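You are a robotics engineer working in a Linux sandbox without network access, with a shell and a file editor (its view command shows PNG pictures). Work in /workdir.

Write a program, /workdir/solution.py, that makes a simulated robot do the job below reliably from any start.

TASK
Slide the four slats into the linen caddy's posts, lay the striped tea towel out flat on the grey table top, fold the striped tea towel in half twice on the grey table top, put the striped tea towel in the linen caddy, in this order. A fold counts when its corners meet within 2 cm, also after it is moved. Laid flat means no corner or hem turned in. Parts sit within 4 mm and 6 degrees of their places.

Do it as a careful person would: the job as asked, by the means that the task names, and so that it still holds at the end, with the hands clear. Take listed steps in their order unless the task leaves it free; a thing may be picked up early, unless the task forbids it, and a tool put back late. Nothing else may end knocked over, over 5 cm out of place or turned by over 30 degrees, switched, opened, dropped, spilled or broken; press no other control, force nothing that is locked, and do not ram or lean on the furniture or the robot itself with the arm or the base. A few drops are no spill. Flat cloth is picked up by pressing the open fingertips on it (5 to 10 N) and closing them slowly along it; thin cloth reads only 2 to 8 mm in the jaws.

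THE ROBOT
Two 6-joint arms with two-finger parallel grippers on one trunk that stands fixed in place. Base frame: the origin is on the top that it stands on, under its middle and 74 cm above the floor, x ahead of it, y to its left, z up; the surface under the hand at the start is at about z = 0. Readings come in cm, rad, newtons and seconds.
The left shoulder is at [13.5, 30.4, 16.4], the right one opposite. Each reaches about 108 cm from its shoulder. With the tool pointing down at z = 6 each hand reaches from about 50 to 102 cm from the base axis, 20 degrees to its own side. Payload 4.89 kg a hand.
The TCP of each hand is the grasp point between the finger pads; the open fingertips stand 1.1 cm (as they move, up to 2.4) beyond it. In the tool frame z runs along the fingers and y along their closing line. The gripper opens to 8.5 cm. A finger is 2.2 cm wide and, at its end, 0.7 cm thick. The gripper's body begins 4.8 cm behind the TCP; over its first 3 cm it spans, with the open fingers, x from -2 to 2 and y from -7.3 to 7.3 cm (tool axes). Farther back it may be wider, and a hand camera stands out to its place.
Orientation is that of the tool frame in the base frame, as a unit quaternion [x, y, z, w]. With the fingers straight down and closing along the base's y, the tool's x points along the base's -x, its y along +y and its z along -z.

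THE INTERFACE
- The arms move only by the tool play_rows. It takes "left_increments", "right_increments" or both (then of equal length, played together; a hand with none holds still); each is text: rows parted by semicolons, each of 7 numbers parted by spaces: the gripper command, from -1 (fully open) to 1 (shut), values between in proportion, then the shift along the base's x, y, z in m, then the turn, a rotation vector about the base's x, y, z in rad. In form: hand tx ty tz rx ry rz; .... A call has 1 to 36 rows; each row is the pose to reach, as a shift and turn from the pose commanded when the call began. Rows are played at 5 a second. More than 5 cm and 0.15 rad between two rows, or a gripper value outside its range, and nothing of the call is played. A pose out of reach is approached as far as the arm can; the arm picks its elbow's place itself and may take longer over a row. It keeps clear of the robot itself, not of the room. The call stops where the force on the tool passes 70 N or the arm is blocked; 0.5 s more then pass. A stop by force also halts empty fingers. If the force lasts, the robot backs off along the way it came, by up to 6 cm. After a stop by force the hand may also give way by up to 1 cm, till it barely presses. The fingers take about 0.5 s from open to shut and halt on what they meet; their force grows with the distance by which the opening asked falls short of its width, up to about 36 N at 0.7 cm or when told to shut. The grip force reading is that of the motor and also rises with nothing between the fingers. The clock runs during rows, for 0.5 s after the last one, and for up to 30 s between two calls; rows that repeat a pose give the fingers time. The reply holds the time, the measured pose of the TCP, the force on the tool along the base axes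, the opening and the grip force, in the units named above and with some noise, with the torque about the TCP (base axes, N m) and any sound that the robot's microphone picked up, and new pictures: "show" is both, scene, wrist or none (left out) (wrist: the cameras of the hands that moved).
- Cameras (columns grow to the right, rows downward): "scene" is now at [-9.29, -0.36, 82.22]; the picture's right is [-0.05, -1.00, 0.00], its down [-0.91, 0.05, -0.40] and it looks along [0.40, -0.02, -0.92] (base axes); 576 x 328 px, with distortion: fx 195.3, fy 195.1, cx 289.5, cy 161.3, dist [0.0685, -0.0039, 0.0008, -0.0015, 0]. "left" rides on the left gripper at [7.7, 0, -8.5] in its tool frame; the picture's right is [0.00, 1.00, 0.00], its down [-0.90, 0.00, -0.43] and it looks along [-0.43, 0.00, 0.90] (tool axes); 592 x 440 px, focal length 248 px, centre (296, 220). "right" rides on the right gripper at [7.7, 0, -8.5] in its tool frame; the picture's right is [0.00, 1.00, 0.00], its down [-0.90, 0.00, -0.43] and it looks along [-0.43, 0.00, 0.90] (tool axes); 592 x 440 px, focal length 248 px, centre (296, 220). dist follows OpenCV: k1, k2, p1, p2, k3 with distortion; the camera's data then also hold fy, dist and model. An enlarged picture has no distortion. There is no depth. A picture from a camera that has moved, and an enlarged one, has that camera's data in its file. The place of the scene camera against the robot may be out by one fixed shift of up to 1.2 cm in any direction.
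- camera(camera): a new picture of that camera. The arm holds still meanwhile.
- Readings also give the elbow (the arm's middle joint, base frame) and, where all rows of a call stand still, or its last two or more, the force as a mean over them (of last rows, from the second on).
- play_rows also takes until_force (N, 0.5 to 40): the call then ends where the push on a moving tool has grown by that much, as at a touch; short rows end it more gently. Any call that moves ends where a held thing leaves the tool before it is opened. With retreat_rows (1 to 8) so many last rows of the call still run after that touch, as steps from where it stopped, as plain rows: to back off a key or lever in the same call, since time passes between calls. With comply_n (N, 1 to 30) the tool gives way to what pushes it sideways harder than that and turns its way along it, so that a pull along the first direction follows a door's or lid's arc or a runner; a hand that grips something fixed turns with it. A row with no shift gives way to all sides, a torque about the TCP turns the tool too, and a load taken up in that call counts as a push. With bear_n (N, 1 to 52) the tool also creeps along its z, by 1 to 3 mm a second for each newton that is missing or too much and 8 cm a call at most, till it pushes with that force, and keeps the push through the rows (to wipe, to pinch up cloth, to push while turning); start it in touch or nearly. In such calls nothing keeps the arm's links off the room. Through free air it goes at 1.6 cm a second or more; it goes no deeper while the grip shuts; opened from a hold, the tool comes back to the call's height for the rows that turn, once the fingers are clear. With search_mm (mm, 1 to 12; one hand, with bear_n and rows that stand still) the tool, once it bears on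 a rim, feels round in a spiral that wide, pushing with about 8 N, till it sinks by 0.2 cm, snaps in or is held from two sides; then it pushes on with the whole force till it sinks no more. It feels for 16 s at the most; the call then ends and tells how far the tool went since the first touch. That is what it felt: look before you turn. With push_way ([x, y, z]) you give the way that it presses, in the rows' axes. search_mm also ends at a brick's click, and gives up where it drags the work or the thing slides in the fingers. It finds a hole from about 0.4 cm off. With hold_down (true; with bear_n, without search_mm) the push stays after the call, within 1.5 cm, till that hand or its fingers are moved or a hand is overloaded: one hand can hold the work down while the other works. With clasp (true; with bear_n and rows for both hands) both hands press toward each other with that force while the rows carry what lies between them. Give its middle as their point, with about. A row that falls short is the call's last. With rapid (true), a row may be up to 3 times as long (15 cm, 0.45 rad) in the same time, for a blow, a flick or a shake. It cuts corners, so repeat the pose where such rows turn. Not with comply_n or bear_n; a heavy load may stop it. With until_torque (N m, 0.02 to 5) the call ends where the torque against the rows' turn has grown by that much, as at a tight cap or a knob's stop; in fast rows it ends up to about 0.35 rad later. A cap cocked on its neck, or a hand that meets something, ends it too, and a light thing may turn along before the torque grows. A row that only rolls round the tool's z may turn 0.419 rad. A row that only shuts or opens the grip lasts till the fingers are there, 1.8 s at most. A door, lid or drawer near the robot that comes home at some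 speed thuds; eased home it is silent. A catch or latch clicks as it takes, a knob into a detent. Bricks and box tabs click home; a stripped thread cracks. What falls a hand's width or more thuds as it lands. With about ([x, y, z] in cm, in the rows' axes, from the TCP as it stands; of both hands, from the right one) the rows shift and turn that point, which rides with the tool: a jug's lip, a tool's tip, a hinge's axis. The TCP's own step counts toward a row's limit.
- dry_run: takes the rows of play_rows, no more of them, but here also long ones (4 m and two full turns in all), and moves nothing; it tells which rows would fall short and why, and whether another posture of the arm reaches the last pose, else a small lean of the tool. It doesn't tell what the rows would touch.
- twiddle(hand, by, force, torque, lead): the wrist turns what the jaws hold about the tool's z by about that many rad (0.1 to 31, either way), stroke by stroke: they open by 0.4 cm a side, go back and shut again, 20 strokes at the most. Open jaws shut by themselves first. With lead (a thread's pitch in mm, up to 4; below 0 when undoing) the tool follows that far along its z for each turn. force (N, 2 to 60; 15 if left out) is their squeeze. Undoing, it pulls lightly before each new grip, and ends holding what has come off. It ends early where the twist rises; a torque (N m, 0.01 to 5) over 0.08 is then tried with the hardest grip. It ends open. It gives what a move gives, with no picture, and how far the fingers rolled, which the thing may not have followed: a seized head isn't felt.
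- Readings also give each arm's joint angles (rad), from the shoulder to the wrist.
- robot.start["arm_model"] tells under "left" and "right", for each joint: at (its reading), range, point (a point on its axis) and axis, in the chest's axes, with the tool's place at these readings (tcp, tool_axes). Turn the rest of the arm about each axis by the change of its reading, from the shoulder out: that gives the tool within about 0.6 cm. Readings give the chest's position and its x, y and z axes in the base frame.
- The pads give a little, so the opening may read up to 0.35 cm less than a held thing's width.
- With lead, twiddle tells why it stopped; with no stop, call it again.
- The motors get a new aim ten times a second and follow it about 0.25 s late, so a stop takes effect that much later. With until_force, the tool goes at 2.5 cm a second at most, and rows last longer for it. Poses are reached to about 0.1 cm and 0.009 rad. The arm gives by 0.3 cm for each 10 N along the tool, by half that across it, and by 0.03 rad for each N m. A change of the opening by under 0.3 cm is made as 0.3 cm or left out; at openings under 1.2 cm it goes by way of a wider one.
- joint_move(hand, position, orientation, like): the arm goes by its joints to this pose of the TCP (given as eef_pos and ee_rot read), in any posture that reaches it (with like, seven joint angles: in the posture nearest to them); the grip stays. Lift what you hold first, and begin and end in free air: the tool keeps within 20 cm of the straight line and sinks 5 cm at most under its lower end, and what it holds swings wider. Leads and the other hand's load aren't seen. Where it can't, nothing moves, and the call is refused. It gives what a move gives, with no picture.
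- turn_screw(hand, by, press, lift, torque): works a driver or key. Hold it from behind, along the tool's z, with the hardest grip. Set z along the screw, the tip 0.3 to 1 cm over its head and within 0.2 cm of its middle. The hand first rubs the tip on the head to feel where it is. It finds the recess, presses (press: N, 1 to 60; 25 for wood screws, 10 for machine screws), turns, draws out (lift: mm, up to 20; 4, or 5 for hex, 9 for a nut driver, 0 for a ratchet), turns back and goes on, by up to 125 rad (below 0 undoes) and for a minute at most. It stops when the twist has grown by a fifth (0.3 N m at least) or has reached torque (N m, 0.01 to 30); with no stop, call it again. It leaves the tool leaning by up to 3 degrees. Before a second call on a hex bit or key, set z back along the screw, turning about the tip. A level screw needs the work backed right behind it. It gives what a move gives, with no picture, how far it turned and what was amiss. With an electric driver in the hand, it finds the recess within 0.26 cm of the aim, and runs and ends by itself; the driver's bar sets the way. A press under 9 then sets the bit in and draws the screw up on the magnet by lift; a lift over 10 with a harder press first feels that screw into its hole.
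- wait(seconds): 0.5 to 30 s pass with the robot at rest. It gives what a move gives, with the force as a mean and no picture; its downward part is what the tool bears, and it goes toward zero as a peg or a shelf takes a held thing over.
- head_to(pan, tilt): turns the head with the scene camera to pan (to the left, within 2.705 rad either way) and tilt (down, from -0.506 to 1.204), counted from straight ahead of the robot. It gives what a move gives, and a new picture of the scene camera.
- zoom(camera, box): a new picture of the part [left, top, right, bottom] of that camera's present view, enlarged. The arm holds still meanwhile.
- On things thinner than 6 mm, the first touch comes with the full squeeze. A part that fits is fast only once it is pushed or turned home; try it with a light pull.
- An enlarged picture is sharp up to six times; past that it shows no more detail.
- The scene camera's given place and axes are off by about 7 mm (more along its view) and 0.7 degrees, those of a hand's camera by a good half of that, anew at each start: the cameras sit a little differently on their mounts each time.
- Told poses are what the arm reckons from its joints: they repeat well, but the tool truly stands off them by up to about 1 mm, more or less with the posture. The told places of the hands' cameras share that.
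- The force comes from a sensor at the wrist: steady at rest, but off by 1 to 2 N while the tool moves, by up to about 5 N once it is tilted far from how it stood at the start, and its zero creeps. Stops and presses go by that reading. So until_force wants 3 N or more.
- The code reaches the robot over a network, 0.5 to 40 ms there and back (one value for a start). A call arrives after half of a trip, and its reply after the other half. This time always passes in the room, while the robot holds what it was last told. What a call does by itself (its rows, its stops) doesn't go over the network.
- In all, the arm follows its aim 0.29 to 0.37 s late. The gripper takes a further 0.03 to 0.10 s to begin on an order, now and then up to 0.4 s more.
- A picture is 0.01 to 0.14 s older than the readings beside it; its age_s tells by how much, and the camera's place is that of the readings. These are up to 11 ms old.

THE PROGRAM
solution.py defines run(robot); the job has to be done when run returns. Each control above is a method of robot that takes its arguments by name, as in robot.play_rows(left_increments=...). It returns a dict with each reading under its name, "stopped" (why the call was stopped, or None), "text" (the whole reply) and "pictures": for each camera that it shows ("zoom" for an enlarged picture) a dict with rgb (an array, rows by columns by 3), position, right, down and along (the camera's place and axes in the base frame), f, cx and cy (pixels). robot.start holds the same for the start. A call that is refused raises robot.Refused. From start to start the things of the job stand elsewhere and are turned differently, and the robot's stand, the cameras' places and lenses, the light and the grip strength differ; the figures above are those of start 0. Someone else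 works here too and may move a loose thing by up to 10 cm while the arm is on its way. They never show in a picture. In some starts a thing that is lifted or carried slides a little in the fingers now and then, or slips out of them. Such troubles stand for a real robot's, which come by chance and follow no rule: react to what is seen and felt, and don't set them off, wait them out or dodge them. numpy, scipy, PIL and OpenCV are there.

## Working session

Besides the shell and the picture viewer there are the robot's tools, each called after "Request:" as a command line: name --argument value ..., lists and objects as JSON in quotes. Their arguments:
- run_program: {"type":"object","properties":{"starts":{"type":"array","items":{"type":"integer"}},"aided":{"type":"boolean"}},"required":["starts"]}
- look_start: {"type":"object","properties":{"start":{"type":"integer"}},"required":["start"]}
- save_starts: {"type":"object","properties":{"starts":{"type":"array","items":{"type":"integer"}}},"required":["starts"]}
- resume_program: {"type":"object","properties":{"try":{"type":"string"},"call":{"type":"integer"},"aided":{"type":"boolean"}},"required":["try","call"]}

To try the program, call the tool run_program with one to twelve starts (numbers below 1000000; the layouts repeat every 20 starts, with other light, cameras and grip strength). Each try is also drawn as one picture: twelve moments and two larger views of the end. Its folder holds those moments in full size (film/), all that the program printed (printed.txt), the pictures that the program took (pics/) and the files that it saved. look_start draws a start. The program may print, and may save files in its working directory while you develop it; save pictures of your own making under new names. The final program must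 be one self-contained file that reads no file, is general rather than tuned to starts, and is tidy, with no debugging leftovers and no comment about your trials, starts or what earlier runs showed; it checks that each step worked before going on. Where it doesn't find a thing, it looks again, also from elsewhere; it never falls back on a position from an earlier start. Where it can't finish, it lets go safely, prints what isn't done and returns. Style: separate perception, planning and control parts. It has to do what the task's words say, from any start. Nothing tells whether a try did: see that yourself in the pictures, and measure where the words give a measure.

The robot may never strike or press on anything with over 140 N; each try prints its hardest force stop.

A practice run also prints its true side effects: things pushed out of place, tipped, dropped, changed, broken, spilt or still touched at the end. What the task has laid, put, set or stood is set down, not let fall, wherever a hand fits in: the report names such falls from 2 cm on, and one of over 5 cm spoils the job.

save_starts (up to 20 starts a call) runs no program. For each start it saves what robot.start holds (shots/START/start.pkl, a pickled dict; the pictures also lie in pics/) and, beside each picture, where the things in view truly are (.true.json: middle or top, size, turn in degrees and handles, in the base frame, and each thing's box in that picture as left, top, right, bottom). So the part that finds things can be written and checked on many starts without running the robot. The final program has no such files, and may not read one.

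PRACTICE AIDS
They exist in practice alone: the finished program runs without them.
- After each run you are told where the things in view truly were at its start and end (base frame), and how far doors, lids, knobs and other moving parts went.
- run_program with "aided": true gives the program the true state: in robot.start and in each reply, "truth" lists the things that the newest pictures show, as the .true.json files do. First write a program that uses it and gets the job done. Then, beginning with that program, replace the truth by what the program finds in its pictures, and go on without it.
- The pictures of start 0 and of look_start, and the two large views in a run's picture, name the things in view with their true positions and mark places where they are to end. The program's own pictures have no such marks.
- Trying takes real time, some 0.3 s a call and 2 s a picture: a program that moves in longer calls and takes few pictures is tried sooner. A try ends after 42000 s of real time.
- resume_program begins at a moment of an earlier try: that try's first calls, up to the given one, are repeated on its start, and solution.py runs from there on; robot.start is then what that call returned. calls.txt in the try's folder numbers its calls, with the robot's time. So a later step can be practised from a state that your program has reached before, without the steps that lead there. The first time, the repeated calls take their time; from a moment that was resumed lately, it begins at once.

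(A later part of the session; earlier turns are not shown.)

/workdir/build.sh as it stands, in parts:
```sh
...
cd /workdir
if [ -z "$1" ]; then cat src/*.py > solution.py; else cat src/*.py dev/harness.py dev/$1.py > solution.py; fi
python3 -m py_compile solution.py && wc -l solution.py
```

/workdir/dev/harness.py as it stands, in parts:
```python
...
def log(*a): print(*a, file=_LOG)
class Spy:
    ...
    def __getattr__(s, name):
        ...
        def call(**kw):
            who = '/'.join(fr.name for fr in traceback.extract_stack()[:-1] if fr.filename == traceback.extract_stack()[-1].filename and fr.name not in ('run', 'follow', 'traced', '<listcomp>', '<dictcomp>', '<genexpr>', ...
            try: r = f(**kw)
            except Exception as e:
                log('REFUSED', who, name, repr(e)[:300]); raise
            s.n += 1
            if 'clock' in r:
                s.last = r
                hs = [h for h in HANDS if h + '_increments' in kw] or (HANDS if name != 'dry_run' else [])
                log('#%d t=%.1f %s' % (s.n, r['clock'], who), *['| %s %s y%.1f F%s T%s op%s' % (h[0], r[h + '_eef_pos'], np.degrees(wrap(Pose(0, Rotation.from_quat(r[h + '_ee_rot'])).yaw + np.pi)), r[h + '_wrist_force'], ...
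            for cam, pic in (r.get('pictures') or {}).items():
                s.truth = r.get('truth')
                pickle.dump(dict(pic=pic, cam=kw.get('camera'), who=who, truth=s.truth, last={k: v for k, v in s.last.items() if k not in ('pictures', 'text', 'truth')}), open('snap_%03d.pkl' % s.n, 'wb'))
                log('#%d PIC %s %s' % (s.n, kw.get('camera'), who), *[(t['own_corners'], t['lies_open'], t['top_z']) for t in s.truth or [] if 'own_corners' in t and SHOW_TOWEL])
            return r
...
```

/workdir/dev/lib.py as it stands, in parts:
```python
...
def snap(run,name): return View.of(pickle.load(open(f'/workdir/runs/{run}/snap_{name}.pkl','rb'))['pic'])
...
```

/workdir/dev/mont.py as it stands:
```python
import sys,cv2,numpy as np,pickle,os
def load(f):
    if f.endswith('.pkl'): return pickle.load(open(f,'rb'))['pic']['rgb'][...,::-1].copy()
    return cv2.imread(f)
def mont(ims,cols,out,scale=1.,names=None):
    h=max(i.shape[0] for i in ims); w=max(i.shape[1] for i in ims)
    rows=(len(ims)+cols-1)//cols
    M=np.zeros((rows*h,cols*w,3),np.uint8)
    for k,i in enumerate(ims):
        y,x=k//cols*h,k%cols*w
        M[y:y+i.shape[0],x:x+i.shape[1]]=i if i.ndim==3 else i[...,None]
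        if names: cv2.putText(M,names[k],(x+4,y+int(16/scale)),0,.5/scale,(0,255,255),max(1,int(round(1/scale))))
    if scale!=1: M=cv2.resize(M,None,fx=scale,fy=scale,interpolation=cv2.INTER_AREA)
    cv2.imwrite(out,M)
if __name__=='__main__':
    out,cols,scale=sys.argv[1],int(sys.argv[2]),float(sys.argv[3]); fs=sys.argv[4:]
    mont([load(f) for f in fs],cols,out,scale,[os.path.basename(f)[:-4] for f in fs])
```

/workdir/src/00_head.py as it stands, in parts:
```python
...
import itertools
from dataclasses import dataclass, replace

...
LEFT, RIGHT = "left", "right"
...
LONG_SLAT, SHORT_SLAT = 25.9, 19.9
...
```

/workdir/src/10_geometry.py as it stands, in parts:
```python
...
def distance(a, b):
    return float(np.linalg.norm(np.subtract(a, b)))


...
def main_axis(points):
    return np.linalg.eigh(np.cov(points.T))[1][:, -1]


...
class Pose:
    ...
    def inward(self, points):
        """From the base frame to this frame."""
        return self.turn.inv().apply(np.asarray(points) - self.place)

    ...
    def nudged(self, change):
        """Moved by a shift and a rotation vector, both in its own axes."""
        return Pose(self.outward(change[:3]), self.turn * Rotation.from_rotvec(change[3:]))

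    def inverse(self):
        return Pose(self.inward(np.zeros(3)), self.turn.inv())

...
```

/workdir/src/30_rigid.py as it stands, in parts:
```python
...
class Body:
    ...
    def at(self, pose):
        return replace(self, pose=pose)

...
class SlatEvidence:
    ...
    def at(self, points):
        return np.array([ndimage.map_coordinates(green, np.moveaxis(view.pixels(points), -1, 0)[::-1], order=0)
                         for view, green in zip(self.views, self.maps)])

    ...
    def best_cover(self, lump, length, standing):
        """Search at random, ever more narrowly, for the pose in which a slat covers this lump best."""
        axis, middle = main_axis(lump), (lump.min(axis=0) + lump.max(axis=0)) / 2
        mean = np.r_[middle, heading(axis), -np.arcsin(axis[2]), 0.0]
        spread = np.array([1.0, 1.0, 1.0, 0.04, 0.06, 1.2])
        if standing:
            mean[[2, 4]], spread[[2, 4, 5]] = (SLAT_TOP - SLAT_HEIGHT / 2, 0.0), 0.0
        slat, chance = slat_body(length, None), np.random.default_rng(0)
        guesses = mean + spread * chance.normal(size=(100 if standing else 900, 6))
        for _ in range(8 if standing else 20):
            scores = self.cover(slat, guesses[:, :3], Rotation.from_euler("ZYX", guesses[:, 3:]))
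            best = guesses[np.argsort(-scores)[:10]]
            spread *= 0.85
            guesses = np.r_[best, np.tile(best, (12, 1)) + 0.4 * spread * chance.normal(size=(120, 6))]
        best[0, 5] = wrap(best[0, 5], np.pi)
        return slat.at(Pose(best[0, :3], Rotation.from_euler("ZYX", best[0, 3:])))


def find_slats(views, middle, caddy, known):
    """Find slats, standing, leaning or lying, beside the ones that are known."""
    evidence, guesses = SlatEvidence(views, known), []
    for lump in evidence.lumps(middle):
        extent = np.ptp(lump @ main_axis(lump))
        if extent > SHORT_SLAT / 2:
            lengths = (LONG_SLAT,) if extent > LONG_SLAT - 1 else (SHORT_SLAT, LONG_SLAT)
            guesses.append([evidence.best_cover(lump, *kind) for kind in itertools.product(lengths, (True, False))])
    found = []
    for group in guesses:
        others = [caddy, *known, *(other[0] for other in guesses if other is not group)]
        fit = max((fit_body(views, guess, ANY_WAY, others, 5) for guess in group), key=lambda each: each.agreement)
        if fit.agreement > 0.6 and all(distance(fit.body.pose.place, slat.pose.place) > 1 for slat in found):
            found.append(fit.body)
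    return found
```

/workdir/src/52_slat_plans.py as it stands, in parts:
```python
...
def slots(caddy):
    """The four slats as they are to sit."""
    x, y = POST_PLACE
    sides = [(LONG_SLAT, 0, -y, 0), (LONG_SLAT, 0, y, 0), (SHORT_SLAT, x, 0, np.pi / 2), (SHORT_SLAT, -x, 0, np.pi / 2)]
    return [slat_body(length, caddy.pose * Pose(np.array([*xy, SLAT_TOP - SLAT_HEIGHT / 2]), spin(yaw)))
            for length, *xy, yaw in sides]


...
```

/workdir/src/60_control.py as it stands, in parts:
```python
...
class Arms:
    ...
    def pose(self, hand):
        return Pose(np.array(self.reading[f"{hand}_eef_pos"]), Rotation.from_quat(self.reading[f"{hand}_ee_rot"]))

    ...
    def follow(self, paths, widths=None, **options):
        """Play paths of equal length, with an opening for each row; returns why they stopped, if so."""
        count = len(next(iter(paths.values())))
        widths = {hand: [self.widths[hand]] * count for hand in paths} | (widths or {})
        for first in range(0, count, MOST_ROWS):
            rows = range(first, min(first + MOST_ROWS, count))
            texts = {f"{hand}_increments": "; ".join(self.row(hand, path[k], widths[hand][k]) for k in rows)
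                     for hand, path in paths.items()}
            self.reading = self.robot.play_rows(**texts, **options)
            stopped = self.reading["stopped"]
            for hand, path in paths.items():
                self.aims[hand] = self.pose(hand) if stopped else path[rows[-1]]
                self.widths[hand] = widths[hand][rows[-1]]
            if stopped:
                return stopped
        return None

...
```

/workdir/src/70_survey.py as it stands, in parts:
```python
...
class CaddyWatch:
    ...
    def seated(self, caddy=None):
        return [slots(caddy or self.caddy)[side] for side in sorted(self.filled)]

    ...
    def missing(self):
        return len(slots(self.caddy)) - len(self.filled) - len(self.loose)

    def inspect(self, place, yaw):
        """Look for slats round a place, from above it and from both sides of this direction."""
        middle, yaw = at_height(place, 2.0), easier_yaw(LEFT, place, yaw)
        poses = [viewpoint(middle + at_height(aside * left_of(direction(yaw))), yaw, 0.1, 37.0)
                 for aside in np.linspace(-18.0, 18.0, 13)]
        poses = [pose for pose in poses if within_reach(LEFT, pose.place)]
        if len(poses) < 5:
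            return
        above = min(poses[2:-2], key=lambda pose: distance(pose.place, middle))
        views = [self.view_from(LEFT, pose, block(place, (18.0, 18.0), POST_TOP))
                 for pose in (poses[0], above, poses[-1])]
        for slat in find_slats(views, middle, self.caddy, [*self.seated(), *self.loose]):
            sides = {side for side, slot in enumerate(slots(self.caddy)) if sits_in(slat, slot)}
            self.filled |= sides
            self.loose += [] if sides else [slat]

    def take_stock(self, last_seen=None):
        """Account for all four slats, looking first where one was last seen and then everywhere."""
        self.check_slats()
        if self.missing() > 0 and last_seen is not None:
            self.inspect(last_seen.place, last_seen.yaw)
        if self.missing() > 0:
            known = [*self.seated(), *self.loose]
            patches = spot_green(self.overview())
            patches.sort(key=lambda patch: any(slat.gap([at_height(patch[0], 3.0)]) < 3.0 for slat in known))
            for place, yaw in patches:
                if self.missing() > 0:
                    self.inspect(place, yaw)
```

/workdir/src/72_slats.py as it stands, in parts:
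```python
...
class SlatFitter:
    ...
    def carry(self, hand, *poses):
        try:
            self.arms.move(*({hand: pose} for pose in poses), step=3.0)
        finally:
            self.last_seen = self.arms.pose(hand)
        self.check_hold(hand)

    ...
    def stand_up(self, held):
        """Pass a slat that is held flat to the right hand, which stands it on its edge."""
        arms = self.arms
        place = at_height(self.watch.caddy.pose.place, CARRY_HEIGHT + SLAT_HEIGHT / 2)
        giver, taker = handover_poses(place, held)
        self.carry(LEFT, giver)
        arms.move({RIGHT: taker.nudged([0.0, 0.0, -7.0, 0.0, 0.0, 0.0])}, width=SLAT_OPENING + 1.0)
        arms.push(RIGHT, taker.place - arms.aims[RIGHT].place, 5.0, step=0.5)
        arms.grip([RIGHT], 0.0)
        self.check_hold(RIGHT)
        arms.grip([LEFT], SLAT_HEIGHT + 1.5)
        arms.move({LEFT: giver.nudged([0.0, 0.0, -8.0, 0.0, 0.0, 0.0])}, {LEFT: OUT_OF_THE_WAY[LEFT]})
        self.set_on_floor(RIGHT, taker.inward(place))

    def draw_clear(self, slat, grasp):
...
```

Request:
run_program --starts '[2,4,21,32,35,37,38,39]' --aided true

```text
start 2: the program ran to its end; ended at 387 s after 273 calls; force stops 0; side effects: none; picture: runs/012_start2/film.png
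truly, at the start (base frame, cm): linen caddy middle [46.8, 7.6, 3.2], turned 90.0 degrees; long green slat middle [46.1, 24.2, 3.3], turned 174.0 degrees; short green slat middle [46.5, 27.6, 3.3], turned 174.0 degrees; short green slat middle [46.9, 30.9, 3.3], turned 174.0 degrees; long green slat middle [47.2, 34.3, 3.3], turned 174.0 degrees; striped tea towel middle [44.3, -27.4, 2.1], its own corners [[32.4, -29.8, 0.1], [35.9, -20.3, 0.1], [41.0, -20.1, 0.1], [53.1, -34.0, 0.1]], 21% lying open; grey table top top [27.0, -11.0, 0.0], turned 90.0 degrees; linen caddy top [46.8, 7.6, 0.8], turned 90.0 degrees; slat rack middle [46.7, 29.3, 1.1], turned 84.0 degrees
truly, at the end (base frame, cm): linen caddy middle [46.8, 7.6, 3.2], turned 90.0 degrees; long green slat middle [47.0, -3.4, 3.3], turned -180.0 degrees; short green slat middle [60.8, 7.8, 3.3], turned 91.0 degrees; short green slat middle [32.9, 7.5, 3.3], turned -89.0 degrees; long green slat middle [46.6, 18.6, 3.3], turned -180.0 degrees; striped tea towel middle [44.3, -27.4, 2.1], its own corners [[32.4, -29.8, 0.1], [35.9, -20.3, 0.1], [41.0, -20.1, 0.1], [53.1, -34.0, 0.1]], 21% lying open; grey table top top [27.0, -11.0, 0.0], turned 90.0 degrees; linen caddy top [46.8, 7.6, 0.8], turned 90.0 degrees; slat rack middle [46.7, 29.3, 1.1], turned 84.0 degrees
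Trying a slat again: on purpose
Trying a slat again: on purpose
Trying a slat again: stopped in row 6 (left hand): the held thing left the tool; the commanded pose is now the measured one
Trying a slat again: stopped in row 10 (left hand): the held thing left the tool; the commanded pose is now the measured one
Trying a slat again: stopped in row 4 (left hand): the held thing left the tool; the commanded pose is now the measured one
Trying a slat again: stopped in row 4 (left hand): the held thing left the tool; the commanded pose is now the measured one
DONE

start 4: the program ran to its end; ended at 249 s after 182 calls; force stops 0; side effects: none; picture: runs/012_start4/film.png
truly, at the start (base frame, cm): linen caddy middle [54.1, 16.8, 3.2], turned 93.0 degrees; long green slat middle [47.8, 34.2, 3.3], turned -173.0 degrees; short green slat middle [47.4, 37.6, 3.3], turned -173.0 degrees; short green slat middle [47.0, 41.0, 3.3], turned -173.0 degrees; long green slat middle [46.6, 44.3, 3.3], turned -173.0 degrees; striped tea towel middle [49.3, -17.4, 2.1], its own corners [[37.4, -19.8, 0.1], [40.9, -10.3, 0.1], [46.0, -10.1, 0.1], [58.1, -24.0, 0.1]], 21% lying open; grey table top top [32.0, -1.0, 0.0], turned 90.0 degrees; linen caddy top [54.1, 16.8, 0.8], turned 93.0 degrees; slat rack middle [47.2, 39.3, 1.1], turned 97.0 degrees
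truly, at the end (base frame, cm): linen caddy middle [54.1, 16.8, 3.2], turned 93.0 degrees; long green slat middle [54.6, 5.9, 3.3], turned -178.0 degrees; short green slat middle [68.1, 17.3, 3.3], turned -87.0 degrees; short green slat middle [40.2, 16.2, 3.3], turned -87.0 degrees; long green slat middle [53.6, 27.7, 3.3], turned -177.0 degrees; striped tea towel middle [49.3, -17.4, 2.1], its own corners [[37.4, -19.8, 0.1], [40.9, -10.3, 0.1], [46.0, -10.1, 0.1], [58.1, -24.0, 0.1]], 21% lying open; grey table top top [32.0, -1.0, 0.0], turned 90.0 degrees; linen caddy top [54.1, 16.8, 0.8], turned 93.0 degrees; slat rack middle [47.2, 39.2, 1.1], turned 97.0 degrees
Trying a slat again: on purpose
Trying a slat again: stopped in row 3 (left hand): the held thing left the tool; the commanded pose is now the measured one
Trying a slat again: on purpose
DONE

start 21: the program ran to its end; ended at 268 s after 188 calls; force stops 0; side effects: none; picture: runs/012_start21/film.png
truly, at the start (base frame, cm): linen caddy middle [46.4, 8.1, 3.2], turned 91.0 degrees; long green slat middle [46.7, 23.8, 3.3], turned -177.0 degrees; short green slat middle [46.6, 27.2, 3.3], turned -177.0 degrees; short green slat middle [46.4, 30.5, 3.3], turned -177.0 degrees; long green slat middle [46.2, 33.9, 3.3], turned -177.0 degrees; striped tea towel middle [44.3, -27.4, 2.1], its own corners [[32.4, -29.8, 0.1], [35.9, -20.3, 0.1], [41.0, -20.1, 0.1], [53.1, -34.0, 0.1]], 21% lying open; grey table top top [27.0, -11.0, 0.0], turned 90.0 degrees; linen caddy top [46.4, 8.1, 0.8], turned 91.0 degrees; slat rack middle [46.5, 28.9, 1.1], turned 93.0 degrees
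truly, at the end (base frame, cm): linen caddy middle [46.4, 8.1, 3.2], turned 91.0 degrees; long green slat middle [46.6, -2.8, 3.3], turned -179.0 degrees; short green slat middle [60.4, 8.3, 3.3], turned -89.0 degrees; short green slat middle [49.3, 19.2, 3.3], turned -179.0 degrees; long green slat middle [46.2, 34.0, 3.3], turned -177.0 degrees; striped tea towel middle [44.3, -27.4, 2.1], its own corners [[32.4, -29.8, 0.1], [35.9, -20.3, 0.1], [41.0, -20.1, 0.1], [53.1, -34.0, 0.1]], 21% lying open; grey table top top [27.0, -11.0, 0.0], turned 90.0 degrees; linen caddy top [46.4, 8.1, 0.8], turned 91.0 degrees; slat rack middle [46.5, 28.9, 1.1], turned 93.0 degrees
Trying a slat again: on purpose
Trying a slat again: on purpose
FAILED a slat is not to be found

start 32: the program ran to its end; ended at 323 s after 228 calls; force stops 0; side effects: none; picture: runs/012_start32/film.png
truly, at the start (base frame, cm): linen caddy middle [50.5, 7.5, 3.2], turned 90.0 degrees; long green slat middle [52.8, 23.3, 3.3], turned 177.0 degrees; short green slat middle [53.0, 26.7, 3.3], turned 177.0 degrees; short green slat middle [53.1, 30.1, 3.3], turned 177.0 degrees; long green slat middle [53.3, 33.5, 3.3], turned 177.0 degrees; striped tea towel middle [49.3, -27.4, 2.1], its own corners [[37.4, -29.8, 0.1], [40.9, -20.3, 0.1], [46.0, -20.1, 0.1], [58.1, -34.0, 0.1]], 21% lying open; grey table top top [32.0, -11.0, 0.0], turned 90.0 degrees; linen caddy top [50.5, 7.5, 0.8], turned 90.0 degrees; slat rack middle [53.0, 28.4, 1.1], turned 87.0 degrees
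truly, at the end (base frame, cm): linen caddy middle [50.5, 7.3, 3.2], turned 89.0 degrees; long green slat middle [50.4, -3.7, 3.3], turned 179.0 degrees; short green slat middle [64.4, 7.0, 3.3], turned 89.0 degrees; short green slat middle [36.5, 7.4, 3.3], turned -91.0 degrees; long green slat middle [50.6, 18.2, 3.3], turned 179.0 degrees; striped tea towel middle [49.3, -27.4, 2.1], its own corners [[37.4, -29.8, 0.1], [40.9, -20.3, 0.1], [46.0, -20.1, 0.1], [58.1, -34.0, 0.1]], 21% lying open; grey table top top [32.0, -11.0, 0.0], turned 90.0 degrees; linen caddy top [50.5, 7.3, 0.8], turned 89.0 degrees; slat rack middle [53.0, 28.3, 1.1], turned 87.0 degrees
Trying a slat again: stopped in row 4 (left hand): the held thing left the tool; the commanded pose is now the measured one
Trying a slat again: on purpose
Trying a slat again: on purpose
DONE

start 35: the program ran to its end; ended at 379 s after 263 calls; force stops 0; side effects: none; picture: runs/012_start35/film.png
truly, at the start (base frame, cm): linen caddy middle [45.5, 7.5, 3.2], turned 90.0 degrees; long green slat middle [43.8, 22.6, 3.3], turned -179.0 degrees; short green slat middle [43.7, 26.0, 3.3], turned -179.0 degrees; short green slat middle [43.6, 29.4, 3.3], turned -179.0 degrees; long green slat middle [43.6, 32.8, 3.3], turned -179.0 degrees; striped tea towel middle [44.3, -27.4, 2.1], its own corners [[32.4, -29.8, 0.1], [35.9, -20.3, 0.1], [41.0, -20.1, 0.1], [53.1, -34.0, 0.1]], 21% lying open; grey table top top [27.0, -11.0, 0.0], turned 90.0 degrees; linen caddy top [45.5, 7.5, 0.8], turned 90.0 degrees; slat rack middle [43.7, 27.7, 1.1], turned 91.0 degrees
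truly, at the end (base frame, cm): linen caddy middle [45.5, 7.5, 3.2], turned 90.0 degrees; long green slat middle [45.5, -3.5, 3.3], turned 180.0 degrees; short green slat middle [59.5, 7.4, 3.3], turned -90.0 degrees; short green slat middle [31.6, 7.5, 3.3], turned -90.0 degrees; long green slat middle [45.7, 18.4, 3.3], turned 180.0 degrees; striped tea towel middle [44.3, -27.4, 2.1], its own corners [[32.4, -29.8, 0.1], [35.9, -20.3, 0.1], [41.0, -20.1, 0.1], [53.1, -34.0, 0.1]], 21% lying open; grey table top top [27.0, -11.0, 0.0], turned 90.0 degrees; linen caddy top [45.5, 7.5, 0.8], turned 90.0 degrees; slat rack middle [43.7, 27.9, 1.1], turned 91.0 degrees
Trying a slat again: stopped in row 4 (left hand): the held thing left the tool; the commanded pose is now the measured one
Trying a slat again: stopped in row 4 (left hand): the held thing left the tool; the commanded pose is now the measured one
Trying a slat again: on purpose
Trying a slat again: on purpose
DONE

start 37: the program ran to its end; ended at 235 s after 166 calls; force stops 0; side effects: none; picture: runs/012_start37/film.png
truly, at the start (base frame, cm): linen caddy middle [45.5, 7.5, 3.2], turned 90.0 degrees; long green slat middle [43.5, 23.1, 3.3], turned 179.0 degrees; short green slat middle [43.6, 26.5, 3.3], turned 179.0 degrees; short green slat middle [43.6, 29.9, 3.3], turned 179.0 degrees; long green slat middle [43.6, 33.3, 3.3], turned 179.0 degrees; striped tea towel middle [44.3, -27.4, 2.1], its own corners [[32.4, -29.8, 0.1], [35.9, -20.3, 0.1], [41.0, -20.1, 0.1], [53.1, -34.0, 0.1]], 21% lying open; grey table top top [27.0, -11.0, 0.0], turned 90.0 degrees; linen caddy top [45.5, 7.5, 0.8], turned 90.0 degrees; slat rack middle [43.6, 28.2, 1.1],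 turned 89.0 degrees
truly, at the end (base frame, cm): linen caddy middle [45.5, 7.6, 3.2], turned 90.0 degrees; long green slat middle [45.4, -3.4, 3.3], turned -180.0 degrees; short green slat middle [59.5, 7.7, 3.3], turned 90.0 degrees; short green slat middle [31.5, 7.6, 3.3], turned 90.0 degrees; long green slat middle [45.6, 18.5, 3.3], turned -180.0 degrees; striped tea towel middle [44.3, -27.4, 2.1], its own corners [[32.4, -29.8, 0.1], [35.9, -20.3, 0.1], [41.0, -20.1, 0.1], [53.1, -34.0, 0.1]], 21% lying open; grey table top top [27.0, -11.0, 0.0], turned 90.0 degrees; linen caddy top [45.5, 7.6, 0.8], turned 90.0 degrees; slat rack middle [43.6, 28.4, 1.1], turned 89.0 degrees
Trying a slat again: on purpose
Trying a slat again: on purpose
DONE

start 38: the program ran to its end; ended at 335 s after 221 calls; force stops 0; side effects: none; picture: runs/012_start38/film.png
truly, at the start (base frame, cm): linen caddy middle [45.5, 7.5, 3.2], turned 90.0 degrees; long green slat middle [45.8, 23.0, 3.3], turned -177.0 degrees; short green slat middle [45.6, 26.4, 3.3], turned -177.0 degrees; short green slat middle [45.5, 29.8, 3.3], turned -177.0 degrees; long green slat middle [45.3, 33.2, 3.3], turned -177.0 degrees; striped tea towel middle [44.3, -27.4, 2.1], its own corners [[32.4, -29.8, 0.1], [35.9, -20.3, 0.1], [41.0, -20.1, 0.1], [53.1, -34.0, 0.1]], 21% lying open; grey table top top [27.0, -11.0, 0.0], turned 90.0 degrees; linen caddy top [45.5, 7.5, 0.8], turned 90.0 degrees; slat rack middle [45.6, 28.1, 1.1], turned 93.0 degrees
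truly, at the end (base frame, cm): linen caddy middle [45.5, 7.5, 3.2], turned 90.0 degrees; long green slat middle [45.6, -3.5, 3.3], turned 180.0 degrees; short green slat middle [59.5, 7.5, 3.3], turned -90.0 degrees; short green slat middle [31.6, 7.5, 3.3], turned -90.0 degrees; long green slat middle [45.6, 18.4, 3.3], turned -180.0 degrees; striped tea towel middle [44.3, -27.4, 2.1], its own corners [[32.4, -29.8, 0.1], [35.9, -20.3, 0.1], [41.0, -20.1, 0.1], [53.1, -34.0, 0.1]], 21% lying open; grey table top top [27.0, -11.0, 0.0], turned 90.0 degrees; linen caddy top [45.5, 7.5, 0.8], turned 90.0 degrees; slat rack middle [45.6, 28.1, 1.1], turned 93.0 degrees
Trying a slat again: on purpose
Trying a slat again: on purpose
DONE

start 39: the program ran to its end; ended at 442 s after 347 calls; force stops 0; side effects: none; picture: runs/012_start39/film.png
truly, at the start (base frame, cm): linen caddy middle [49.2, 6.7, 3.2], turned 93.0 degrees; long green slat middle [49.6, 23.0, 3.3], turned 179.0 degrees; short green slat middle [49.6, 26.4, 3.3], turned 179.0 degrees; short green slat middle [49.6, 29.8, 3.3], turned 179.0 degrees; long green slat middle [49.7, 33.2, 3.3], turned 179.0 degrees; striped tea towel middle [44.3, -27.4, 2.1], its own corners [[32.4, -29.8, 0.1], [35.9, -20.3, 0.1], [41.0, -20.1, 0.1], [53.1, -34.0, 0.1]], 21% lying open; grey table top top [27.0, -11.0, 0.0], turned 90.0 degrees; linen caddy top [49.2, 6.7, 0.8], turned 93.0 degrees; slat rack middle [49.6, 28.1, 1.1], turned 89.0 degrees
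truly, at the end (base frame, cm): linen caddy middle [49.2, 6.6, 3.2], turned 93.0 degrees; long green slat middle [49.8, -4.3, 3.3], turned -177.0 degrees; short green slat middle [63.2, 7.3, 3.3], turned 93.0 degrees; short green slat middle [49.1, 6.5, 3.3], turned -146.0 degrees; long green slat middle [49.7, 32.9, 3.3], turned 180.0 degrees; striped tea towel middle [44.3, -27.4, 2.1], its own corners [[32.4, -29.8, 0.1], [35.9, -20.3, 0.1], [41.0, -20.1, 0.1], [53.1, -34.0, 0.1]], 21% lying open; grey table top top [27.0, -11.0, 0.0], turned 90.0 degrees; linen caddy top [49.2, 6.6, 0.8], turned 93.0 degrees; slat rack middle [49.6, 27.8, 1.1], turned 90.0 degrees
Trying a slat again: stopped in row 4 (left hand): the held thing left the tool; the commanded pose is now the measured one
Trying a slat again: on purpose
Trying a slat again: the fingers don't get round the slat
Trying a slat again: the fingers don't get round the slat
Trying a slat again: the fingers don't get round the slat
Trying a slat again: the fingers don't get round the slat
Trying a slat again: the fingers don't get round the slat
Trying a slat again: the fingers don't get round the slat
Trying a slat again: the fingers don't get round the slat
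Trying a slat again: the fingers don't get round the slat
Trying a slat again: the fingers don't get round the slat
Trying a slat again: the fingers don't get round the slat
Trying a slat again: the fingers don't get round the slat
FAILED a slat won't go into its posts
```

```bash
cd /workdir/runs; for s in 2 35 39; do echo == $s; grep -B4 "STOP stopped in row . (left hand): the held" 012_start$s/log.txt | cut -c1-150 | sed 's/fit_all\/advance\///'; done; echo; grep -B3 -m2 "SETBACK the fingers" 012_start39/log.txt | cut -c1-170; echo; tail -n 60 012_start21/log.txt | grep -v '^#.*t=' | cut -c1-170 | head -50
```

```text
== 2
#120 t=169.4 pick/move | l [47.35, 27.26, 8.88] y-6.9 F[0.3, 0.0, 0.2] T[0.0, 0.03, 0.02] op6.09 
#121 t=171.9 pick/push | l [47.29, 27.22, 4.43] y-6.9 F[0.6, 0.1, 0.5] T[-0.01, 0.08, 0.01] op6.09 
#122 t=173.7 pick/grip | l [47.29, 27.22, 4.44] y-6.9 F[0.4, 0.1, 1.7] T[-0.03, 0.17, 0.02] op5.0 
#123 t=175.2 pick/carry/move | l [47.26, 27.2, 10.48] y-6.9 F[1.1, 0.4, -0.6] T[-0.05, 0.14, 0.01] op5.0 
#124 t=176.9 stand_up/carry/move | l [47.09, 19.02, 11.22] y-3.5 F[0.8, 0.0, 0.3] T[-0.01, 0.1, 0.02] op0.0 STOP stopped in row 6 (lef
--
  > approach SlatGrasp(P([47.27 34.31  4.75] y173.60), 2.200, 0.600, 0.002, 0.200) (0.1s)
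#215 t=312.0 pick/move | l [47.19, 34.37, 9.28] y-6.1 F[0.7, 0.6, 0.8] T[-0.09, 0.07, 0.02] op2.2 
#216 t=314.5 pick/push | l [47.24, 34.34, 4.75] y-6.1 F[0.4, -0.1, 1.1] T[0.0, 0.04, 0.01] op2.2 
#217 t=315.6 pick/grip | l [47.24, 34.34, 4.75] y-6.1 F[0.3, -0.3, 1.0] T[0.02, 0.06, 0.01] op0.59 
#218 t=317.3 pick/carry/move | l [47.2, 34.35, 12.14] y-6.1 F[0.5, 0.2, -0.3] T[-0.04, 0.06, -0.01] op0.0 STOP stopped in row 4 (left 
--
  > approach SlatGrasp(P([47.15 34.35  4.75] y173.53), 2.200, 0.600, 0.005, 0.200) (0.1s)
#235 t=336.5 pick/move | l [47.18, 34.37, 9.25] y-6.3 F[0.6, 0.5, 0.5] T[-0.1, 0.08, 0.03] op2.2 
#236 t=339.0 pick/push | l [47.12, 34.38, 4.79] y-6.3 F[0.5, -0.1, 0.7] T[0.02, 0.05, 0.02] op2.2 
#237 t=340.1 pick/grip | l [47.13, 34.38, 4.8] y-6.3 F[1.0, 0.2, 0.4] T[-0.05, 0.0, 0.02] op0.59 
#238 t=341.6 pick/carry/move | l [47.1, 34.39, 12.14] y-6.3 F[0.5, 0.3, 0.1] T[-0.04, 0.05, 0.0] op0.0 STOP stopped in row 4 (left han
== 35
  > approach SlatGrasp(P([43.74 22.63  4.75] y-178.75), 2.200, 0.600, 0.002, 0.200) (0.1s)
#35 t=49.4 pick/move | l [43.76, 22.63, 9.28] y1.3 F[-0.2, -0.2, 0.4] T[0.05, -0.03, 0.0] op2.2 
#36 t=51.8 pick/push | l [43.78, 22.63, 4.76] y1.3 F[-0.3, -0.2, 0.3] T[0.04, -0.03, 0.02] op2.2 
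#37 t=52.9 pick/grip | l [43.77, 22.63, 4.76] y1.3 F[0.4, 0.1, 0.1] T[-0.01, 0.05, 0.02] op0.61 
#38 t=54.4 pick/carry/move | l [43.72, 22.67, 12.09] y1.3 F[0.4, 0.1, -0.1] T[-0.01, 0.05, 0.02] op0.0 STOP stopped in row 4 (left han
--
  > approach SlatGrasp(P([43.71 22.62  4.76] y-178.70), 2.200, 0.600, 0.002, 0.200) (0.1s)
#56 t=73.7 pick/move | l [43.78, 22.64, 9.25] y1.1 F[0.1, 0.4, 0.4] T[-0.03, 0.02, 0.03] op2.2 
#57 t=76.4 pick/push | l [43.76, 22.66, 4.81] y1.1 F[-0.3, 0.1, 0.6] T[0.0, -0.05, 0.04] op2.2 
#58 t=77.5 pick/grip | l [43.75, 22.66, 4.8] y1.3 F[-0.4, 0.1, 0.3] T[0.0, -0.07, 0.04] op0.61 
#59 t=78.8 pick/carry/move | l [43.73, 22.65, 12.11] y1.1 F[-0.2, -0.4, 0.0] T[0.07, -0.04, -0.02] op0.0 STOP stopped in row 4 (left h
== 39
  > approach SlatGrasp(P([49.62 22.97  4.72] y179.33), 2.200, 0.600, 0.003, 0.200) (0.1s)
#32 t=45.4 pick/move | l [49.61, 23.06, 9.17] y-0.5 F[-0.5, 0.0, 0.0] T[0.01, -0.09, 0.01] op2.16 
#33 t=47.8 pick/push | l [49.6, 23.01, 4.69] y-0.5 F[-0.3, 0.3, 0.2] T[-0.01, -0.06, -0.01] op2.16 
#34 t=48.9 pick/grip | l [49.61, 23.01, 4.69] y-0.5 F[-0.7, 0.7, 2.6] T[0.0, 0.21, -0.04] op0.6 
#35 t=50.2 pick/carry/move | l [49.55, 23.01, 12.15] y-0.5 F[-0.1, 0.0, -0.2] T[0.0, -0.01, -0.03] op0.0 STOP stopped in row 4 (left h

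  > approach SlatGrasp(P([46.75  4.77  4.7 ] y-145.55), 2.200, 0.600, 0.008, 0.200) (0.1s)
#154 t=221.3 fit_all/advance/pick/move | l [43.92, 4.63, 9.14] y34.4 F[-0.7, -0.1, 0.5] T[0.04, -0.1, -0.02] op2.24 
#155 t=222.8 fit_all/advance/pick/push | l [43.98, 4.6, 8.14] y34.4 F[-0.6, -0.2, 1.3] T[0.05, -0.09, -0.01] op2.24 STOP stopped in row 5 (left hand): the force on the to
  ! advance SETBACK the fingers don't get round the slat
--
  > approach SlatGrasp(P([49.18  6.46  4.69] y-145.71), 2.200, 0.600, 0.001, 0.200) (0.1s)
#173 t=242.9 fit_all/advance/pick/move | l [46.38, 6.35, 9.2] y34.4 F[-1.0, -0.2, 0.1] T[0.04, -0.18, 0.01] op2.24 
#174 t=244.3 fit_all/advance/pick/push | l [46.38, 6.33, 8.16] y34.4 F[-0.8, -0.1, 1.9] T[0.01, -0.12, -0.01] op2.24 STOP stopped in row 5 (left hand): the force on the t
  ! advance SETBACK the fingers don't get round the slat

  > advance None (0.1s)
#156 PIC left ll/take_stock/check_slats/measure/view_from/look
  > fit_body Fit(BP([46.39  8.19 -0.  ] y0.82)[-0.  0.] a=0.96 n=293) (0.1s)
  > fit_body Fit(BP([46.56 -2.7   3.3 ] y0.71)[-0.  0.] a=1.00 n=27) (0.1s)
  > fit_body Fit(BP([60.38  8.38  3.3 ] y90.87)[-0. -0.] a=1.00 n=24) (0.1s)
#157 PIC left fit_all/take_stock/check_slats/look
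  > fit_body Fit(BP([46.24 34.12  3.27] y-177.09)[-0.  -0.1] a=0.93 n=74) (0.0s)
#160 PIC left fit_all/take_stock/inspect/view_from/look
#163 PIC left fit_all/take_stock/inspect/view_from/look
#166 PIC left fit_all/take_stock/inspect/view_from/look
  > fit_body Fit(BP([46.31  8.42  3.31] y-147.85)[ 0.3 -0.3] a=0.97 n=141) (0.1s)
  > fit_body Fit(BP([46.31  8.41  3.31] y-147.81)[ 0.3 -0.3] a=0.98 n=142) (0.1s)
  > fit_body Fit(BP([43.78  6.78  3.3 ] y-147.81)[0.4 0.5] a=1.00 n=110) (0.1s)
  > fit_body Fit(BP([43.76  6.81  3.29] y-147.80)[ 0.3 -0.3] a=0.99 n=123) (0.1s)
  > find_slats [BP([43.78  6.78  3.3 ] y-147.81)[0.4 0.5]] (1.3s)
#168 PIC left fit_all/advance/approach/look
  > fit_body Fit(BP([43.8   6.84  3.3 ] y-147.71)[0.4 0.5] a=0.88 n=58) (0.0s)
  > approach SlatGrasp(P([43.78  6.85  4.7 ] y-147.71), 2.200, 0.600, 0.009, 0.200) (0.1s)
#174 PIC left fit_all/advance/dropping/slide_in/look
  > fit_body Fit(BP([46.38  8.17 -0.  ] y0.82)[-0.  0.] a=0.66 n=131) (0.1s)
  > advance None (0.3s)
#187 PIC left ll/take_stock/check_slats/measure/view_from/look
  > fit_body Fit(BP([46.4   8.21 -0.  ] y0.83)[-0.  0.] a=0.96 n=237) (0.1s)
  > fit_body Fit(BP([46.59 -2.69  3.3 ] y0.70)[-0.  0.] a=1.00 n=26) (0.0s)
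  > fit_body Fit(BP([46.24 19.24  3.3 ] y0.90)[-0.  0.] a=0.88 n=48) (0.0s)
  > fit_body Fit(BP([60.4   8.39  3.3 ] y90.80)[-0. -0.] a=1.00 n=24) (0.0s)
#188 PIC left fit_all/take_stock/check_slats/look
  > fit_body Fit(BP([46.22 34.15  3.27] y-177.08)[-0.  -0.1] a=0.92 n=74) (0.0s)
```

```bash
cd /workdir/runs; awk '/stand_up/{f=1} f' 012_start39/log.txt | head -24 | sed 's/fit_all\/advance\///; s/ T\[[^]]*\]//g' | cut -c1-230; grep -n "" 012_start39/calls.txt | sed -n 125,135p | cut -c1-250; grep -c find_grooves/push 012_start*/log.txt
```

```text
#129 t=178.1 stand_up/carry/move | l [46.5, 7.73, 12.0] y0.3 F[-1.3, -0.2, -0.4] op4.96 
#130 t=181.4 stand_up/move | r [55.3, 0.33, 17.03] y0.1 F[-2.0, -0.7, 1.0] op3.16 
#131 t=184.9 stand_up/push | r [55.3, 5.28, 12.05] y0.1 F[-1.7, -0.9, 1.4] op3.16 
#132 t=186.6 stand_up/grip | r [55.28, 5.31, 12.09] y-0.1 F[-1.8, 0.9, 4.0] op0.64 
#133 t=187.9 stand_up/grip | l [46.53, 7.83, 12.0] y0.2 F[-1.2, -0.3, 0.2] op6.57 
#134 t=191.1 stand_up/move | l [45.21, 41.91, 29.95] y0.1 F[-0.5, 0.0, 0.2] op6.57 
#135 t=194.6 stand_up/set_on_floor/carry/move | r [54.21, 10.06, 12.63] y34.4 F[-0.2, -0.1, -1.0] op0.6 
#136 t=199.4 stand_up/set_on_floor/push | r [54.23, 10.04, 5.16] y34.4 F[-0.5, -0.4, 1.0] op0.6 STOP stopped in row 21 (right hand): the force on the tool changed by as much as was asked; the
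#137 t=200.4 t_all/advance/stand_up/set_on_floor/release/grip | r [54.22, 10.04, 5.15] y34.4 F[-0.6, -0.1, 0.2] op2.2 
#138 t=201.9 t_all/advance/stand_up/set_on_floor/release/move | r [54.25, 10.01, 12.98] y34.4 F[-0.3, 0.2, -0.5] op2.2 
  > advance None (0.1s)
#139 t=205.8 _stock/check_slats/measure/view_from/travel/move | l [51.41, 11.42, 31.71] y0.4 F[-0.8, 0.0, 0.0] op6.57 | r [47.96, -41.93, 29.98] y-0.0 F[-0.3, 0.3, -0.3] op2.2 
#140 t=206.8 ll/take_stock/check_slats/measure/view_from/rest | l [51.41, 11.46, 31.72] y0.4 F[-0.8, -0.2, -0.1] op6.57 | r [48.0, -41.93, 29.98] y-0.0 F[-0.3, 0.6, -0.5] op2.2 
#141 PIC left ll/take_stock/check_slats/measure/view_from/look
  > fit_body Fit(BP([49.31  6.57 -0.  ] y3.09)[0. 0.] a=0.89 n=294) (0.1s)
  > fit_body Fit(BP([49.94 -4.44  3.3 ] y3.08)[0. 0.] a=1.00 n=27) (0.0s)
  > fit_body Fit(BP([63.31  7.19  3.3 ] y93.06)[-0.  0.] a=0.87 n=23) (0.0s)
#142 PIC left fit_all/take_stock/check_slats/look
  > fit_body Fit(BP([49.76 32.85  3.31] y179.64)[-0.1 -0.1] a=0.89 n=74) (0.0s)
#143 t=209.3 fit_all/take_stock/inspect/view_from/travel/move | l [65.67, -2.16, 29.66] y34.4 F[-0.7, -0.5, 0.4] op6.57 | r [47.99, -41.94, 29.98] y-0.0 F[-0.3, 0.6, -0.2] op2.2 
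#144 t=210.3 fit_all/take_stock/inspect/view_from/rest | l [65.66, -2.15, 29.69] y34.4 F[-0.7, 0.1, -0.1] op6.57 | r [47.99, -41.94, 29.98] y-0.0 F[-0.4, 0.4, -0.2] op2.2 
#145 PIC left fit_all/take_stock/inspect/view_from/look
#146 t=212.4 fit_all/take_stock/inspect/view_from/travel/move | l [55.53, 12.72, 29.64] y34.4 F[-0.9, -0.6, 0.4] op6.57 | r [48.0, -41.92, 29.98] y-0.0 F[-0.3, 0.4, -0.2] op2.2 
#147 t=213.4 fit_all/take_stock/inspect/view_from/rest | l [55.53, 12.71, 29.64] y34.4 F[-0.9, -0.8, 0.0] op6.57 | r [47.99, -41.94, 29.99] y-0.0 F[0.0, 0.2, -0.3] op2.2 
125:125 169.4 s play_rows
126:126 171.9 s play_rows
127:127 173.6 s play_rows
128:128 175.1 s play_rows
129:129 178.1 s play_rows
130:130 181.4 s play_rows
131:131 184.9 s play_rows
132:132 186.6 s play_rows
133:133 187.9 s play_rows
134:134 191.1 s play_rows
135:135 194.6 s play_rows
012_start2/log.txt:8
012_start21/log.txt:6
012_start32/log.txt:8
012_start35/log.txt:8
012_start37/log.txt:9
012_start38/log.txt:8
012_start39/log.txt:4
012_start4/log.txt:8
```

```bash
cd /workdir; python3 - <<'E'
p='src/30_rigid.py'; s=open(p).read()
s=s.replace("return slat.at(Pose(best[0, :3], Rotation.from_euler(\"ZYX\", best[0, 3:])))","return scores.max(), slat.at(Pose(best[0, :3], Rotation.from_euler(\"ZYX\", best[0, 3:])))")
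s=s.replace('''        extent = np.ptp(lump @ main_axis(lump))
        if extent > SHORT_SLAT / 2:
            lengths = (LONG_SLAT,) if extent > LONG_SLAT - 1 else (SHORT_SLAT, LONG_SLAT)
            guesses.append([evidence.best_cover(lump, *kind) for kind in itertools.product(lengths, (True, False))])
''','''        if np.ptp(lump @ main_axis(lump)) > SHORT_SLAT / 2:
            covers = [[evidence.best_cover(lump, length, standing) for standing in (True, False)]
                      for length in lengths]
            guesses.append([slat for _, slat in max(covers, key=lambda pair: max(score for score, _ in pair))])
''').replace("def find_slats(views, middle, caddy, known):\n    \"\"\"Find slats, standing","def find_slats(views, middle, caddy, known, lengths):\n    \"\"\"Find slats of these lengths, standing")
open(p,'w').write(s)
p='src/70_survey.py'; s=open(p).read()
s=s.replace('''        return len(slots(self.caddy)) - len(self.filled) - len(self.loose)
''','''        """The lengths of the slats that aren't accounted for."""
        return set(Counter(map(slat_length, slots(self.caddy))) - Counter(map(slat_length, self.seated() + self.loose)))
''').replace("self.missing() > 0","self.missing()").replace("[*self.seated(), *self.loose]):\n            sides","self.seated() + self.loose, self.missing()):\n            sides")
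open(p,'w').write(s)
p='src/00_head.py'; s=open(p).read()
s=s.replace("from dataclasses","from collections import Counter\nfrom dataclasses")
open(p,'w').write(s)
p='src/60_control.py'; s=open(p).read()
s=s.replace('''                self.aims[hand] = self.pose(hand) if stopped else path[rows[-1]]
''','''                fell_short = not self.pose(hand).near(path[rows[-1]], 0.7, 0.04)
                self.aims[hand] = self.pose(hand) if stopped or fell_short else path[rows[-1]]
''')
open(p,'w').write(s)
p='src/10_geometry.py'; s=open(p).read()
s=s.replace('''    def inverse(self):''','''    def near(self, other, length, angle):
        return distance(self.place, other.place) < length and (self.turn * other.turn.inv()).magnitude() < angle

    def inverse(self):''')
open(p,'w').write(s)
p='src/72_slats.py'; s=open(p).read()
s=s.replace('''        self.carry(LEFT, giver)
''','''        self.carry(LEFT, giver)
        taken, taker = taker.inward(place), arms.pose(LEFT) * giver.inverse() * taker
''').replace("taker.inward(place))\n","taken)\n").replace("{LEFT: giver.nudged(","{LEFT: arms.aims[LEFT].nudged(")
open(p,'w').write(s)
p='dev/harness.py'; s=open(p).read()
s=s.replace("            for cam, pic in (r.get","                extra = [l for l in r['text'].split('\\n') if not l.startswith(('clock', 'left_', 'right_', 'chest', 'head', 'stopped', 'left joints', 'right joints'))]\n                if extra: log('  NOTE', *extra)\n            for cam, pic in (r.get")
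open(p,'w').write(s)
E
cat dev/e5.py dev/e6.py dev/e4.py; ls runs/005_start1 runs/006_start1 runs/008_start1 | tr '\n' ' '
```

```text
def run(robot):
    g=Rig(robot); t0=time.time()
    C=towel(g)
    NL,FL,FR,NR=C[:,:2]
    e=unit(NR-NL); n=np.array([-e[1],e[0]])
    S={'left':NL+1.3*e+1.0*n,'right':NR-1.3*e+1.0*n}; T={'left':FL+1.3*e-.5*n,'right':FR-1.3*e-.5*n}
    Y={'left':ang(n)-90,'right':ang(n)+90}; L={'left':35,'right':0}
    for h in S:
        for k in range(3):
            if pinch(g,h,S[h],Y[h],w=3.5,f=9,n=3): break
    P={h:[] for h in S}
    for h in S:
        for s in np.linspace(0,1,19)[1:]:
            xy=S[h]+(T[h]-S[h])*(1-np.cos(np.pi*s))/2; z=.2+12*np.sin(np.pi*s)**1.5+.7*s
            R=lean(n,L[h]*s)*ori(Y[h]); P[h].append((tcp([*xy,z],R),R,1))
    play(g,{h:P[h][:9] for h in P}); towel(g); g.snap('left'); g.snap('right')
    play(g,{h:P[h][9:] for h in P}); towel(g); g.snap('left'); g.snap('right')
    g.move(left=(None,None,gcmd(2.5)),right=(None,None,gcmd(2.5))); g.snap('left'); g.snap('right'); towel(g)
    both(g,np.array([2,0,3]),step=1)
    g.move(left=([52,-15,20],ori(-90)),right=([52,-50,20],ori(90))); towel(g); g.snap('left'); g.snap('right')
    print(time.time()-t0)
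def run(robot):
    g=Rig(robot); t0=time.time()
    C=towel(g)
    NL,FL,FR,NR=C[:,:2]
    e=unit(NR-NL); n=np.array([-e[1],e[0]])
    S={'left':NL+1.3*e+1.0*n,'right':NR-1.3*e+1.0*n}; T={'left':FL+1.3*e-3.3*n,'right':FR-1.3*e-3.3*n}
    Y={'left':ang(n)-90,'right':ang(n)+90}
    pinch2(g,S,Y)
    fold(g,S,T,Y,n,11)
    g.move(left=([40,10,20],ori(0)),right=([42,-50,20],ori(0))); C=towel(g); g.snap('right')
    print(time.time()-t0)
    Lc=(C[0,:2]+C[1,:2])/2; Rc=(C[2,:2]+C[3,:2])/2
    e=unit(Lc-Rc); n=np.array([-e[1],e[0]])
    S={'right':Rc+6.5*n+1.3*e}; T={'right':Lc+6.5*n-3.8*e}; Y={'right':ang(e)-90}
    pinch2(g,S,Y,w=4.2,zs=3.4)
    fold(g,S,T,Y,e,16,zend=1.,N=22)
    g.move(right=([42,-22,20],ori(0),-1)); C=towel(g); g.snap('right')
    print(time.time()-t0)
def run(robot):
    g=Rig(robot); t0=time.time()
    C=towel(g)
    A,D=C[0][:2],C[3][:2]
    e=unit(D-A); n=np.array([-e[1],e[0]])
    print(e,n)
    for k in range(3):
        if pinch(g,'left',A+1.5*e+1.3*n,ang(n)-90,w=4,f=9,n=4): break
    for k in range(3):
        if pinch(g,'right',D-1.8*e+1.3*n,ang(n)+90,w=4,f=9,n=4): break
    both(g,np.array([3,0,10]),step=2); towel(g)
    g.move(left=([54,-11,34],ori(-90)),right=([54,-51,34],ori(90)),step=3); towel(g)
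    for k in range(12):
        r=g.move(right=(g.p['right']+[0,-1,0],),hold=2)
        if r['right_wrist_force'][1]>2: break
    towel(g); g.snap('left'); g.snap('right')
    print(time.time()-t0)
    g.move(right=(g.p['right']+[0,.7,0],))
    both(g,np.array([6,0,-2]),step=2)
    both(g,np.array([-24,0,-25]),step=2.5); towel(g)
    both(g,np.array([-5,0,-4]),step=1.5); towel(g)
    g.move(left=(None,None,gcmd(4)),right=(None,None,gcmd(4))); g.snap('left'); g.snap('right')
    both(g,np.array([0,0,20])); towel(g); g.snap('left'); g.snap('right')
    print(time.time()-t0)
runs/005_start1: calls.txt film film.png pics printed.txt snap_001.pkl snap_002.pkl snap_003.pkl snap_004.pkl snap_005.pkl snap_006.pkl snap_007.pkl snap_008.pkl snap_009.pkl snap_010.pkl snap_011.pkl snap_012.pkl snap_013.pkl snap_014.pkl snap_015.pkl snap_016.pkl snap_017.pkl snap_018.pkl solution.py  runs/006_start1: calls.txt film film.png pics printed.txt snap_001.pkl snap_002.pkl snap_003.pkl snap_004.pkl snap_005.pkl snap_006.pkl snap_007.pkl snap_008.pkl snap_009.pkl snap_010.pkl snap_011.pkl snap_012.pkl snap_013.pkl snap_014.pkl snap_015.pkl snap_016.pkl snap_017.pkl solution.py  runs/008_start1: calls.txt film film.png pics printed.txt snap_001.pkl snap_002.pkl snap_003.pkl snap_004.pkl snap_005.pkl snap_006.pkl snap_007.pkl snap_008.pkl snap_009.pkl snap_010.pkl snap_011.pkl snap_012.pkl snap_013.pkl snap_014.pkl snap_015.pkl snap_016.pkl snap_017.pkl snap_018.pkl solution.py 
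```

```bash
cd /workdir/dev; cat > t9.py <<'E'
from lib import *
ims=[]
for s in (0,2,4,5):
    ims.append(snap(f'009_start{s}','W1').rgb[::-1,::-1,::-1].copy())
for run in ('004_start1','005_start1','006_start1','008_start1'):
    fs=[f for f in sorted(glob.glob(f'/workdir/runs/{run}/snap_*.pkl')) if pickle.load(open(f,'rb'))['cam']=='scene']
    for f in (fs[len(fs)//2],fs[-1]): ims.append(pickle.load(open(f,'rb'))['pic']['rgb'][...,::-1].copy())
mont(ims,3,'/workdir/v/a.png',.85)
E
python3 t9.py
```

```text
(no output)
```

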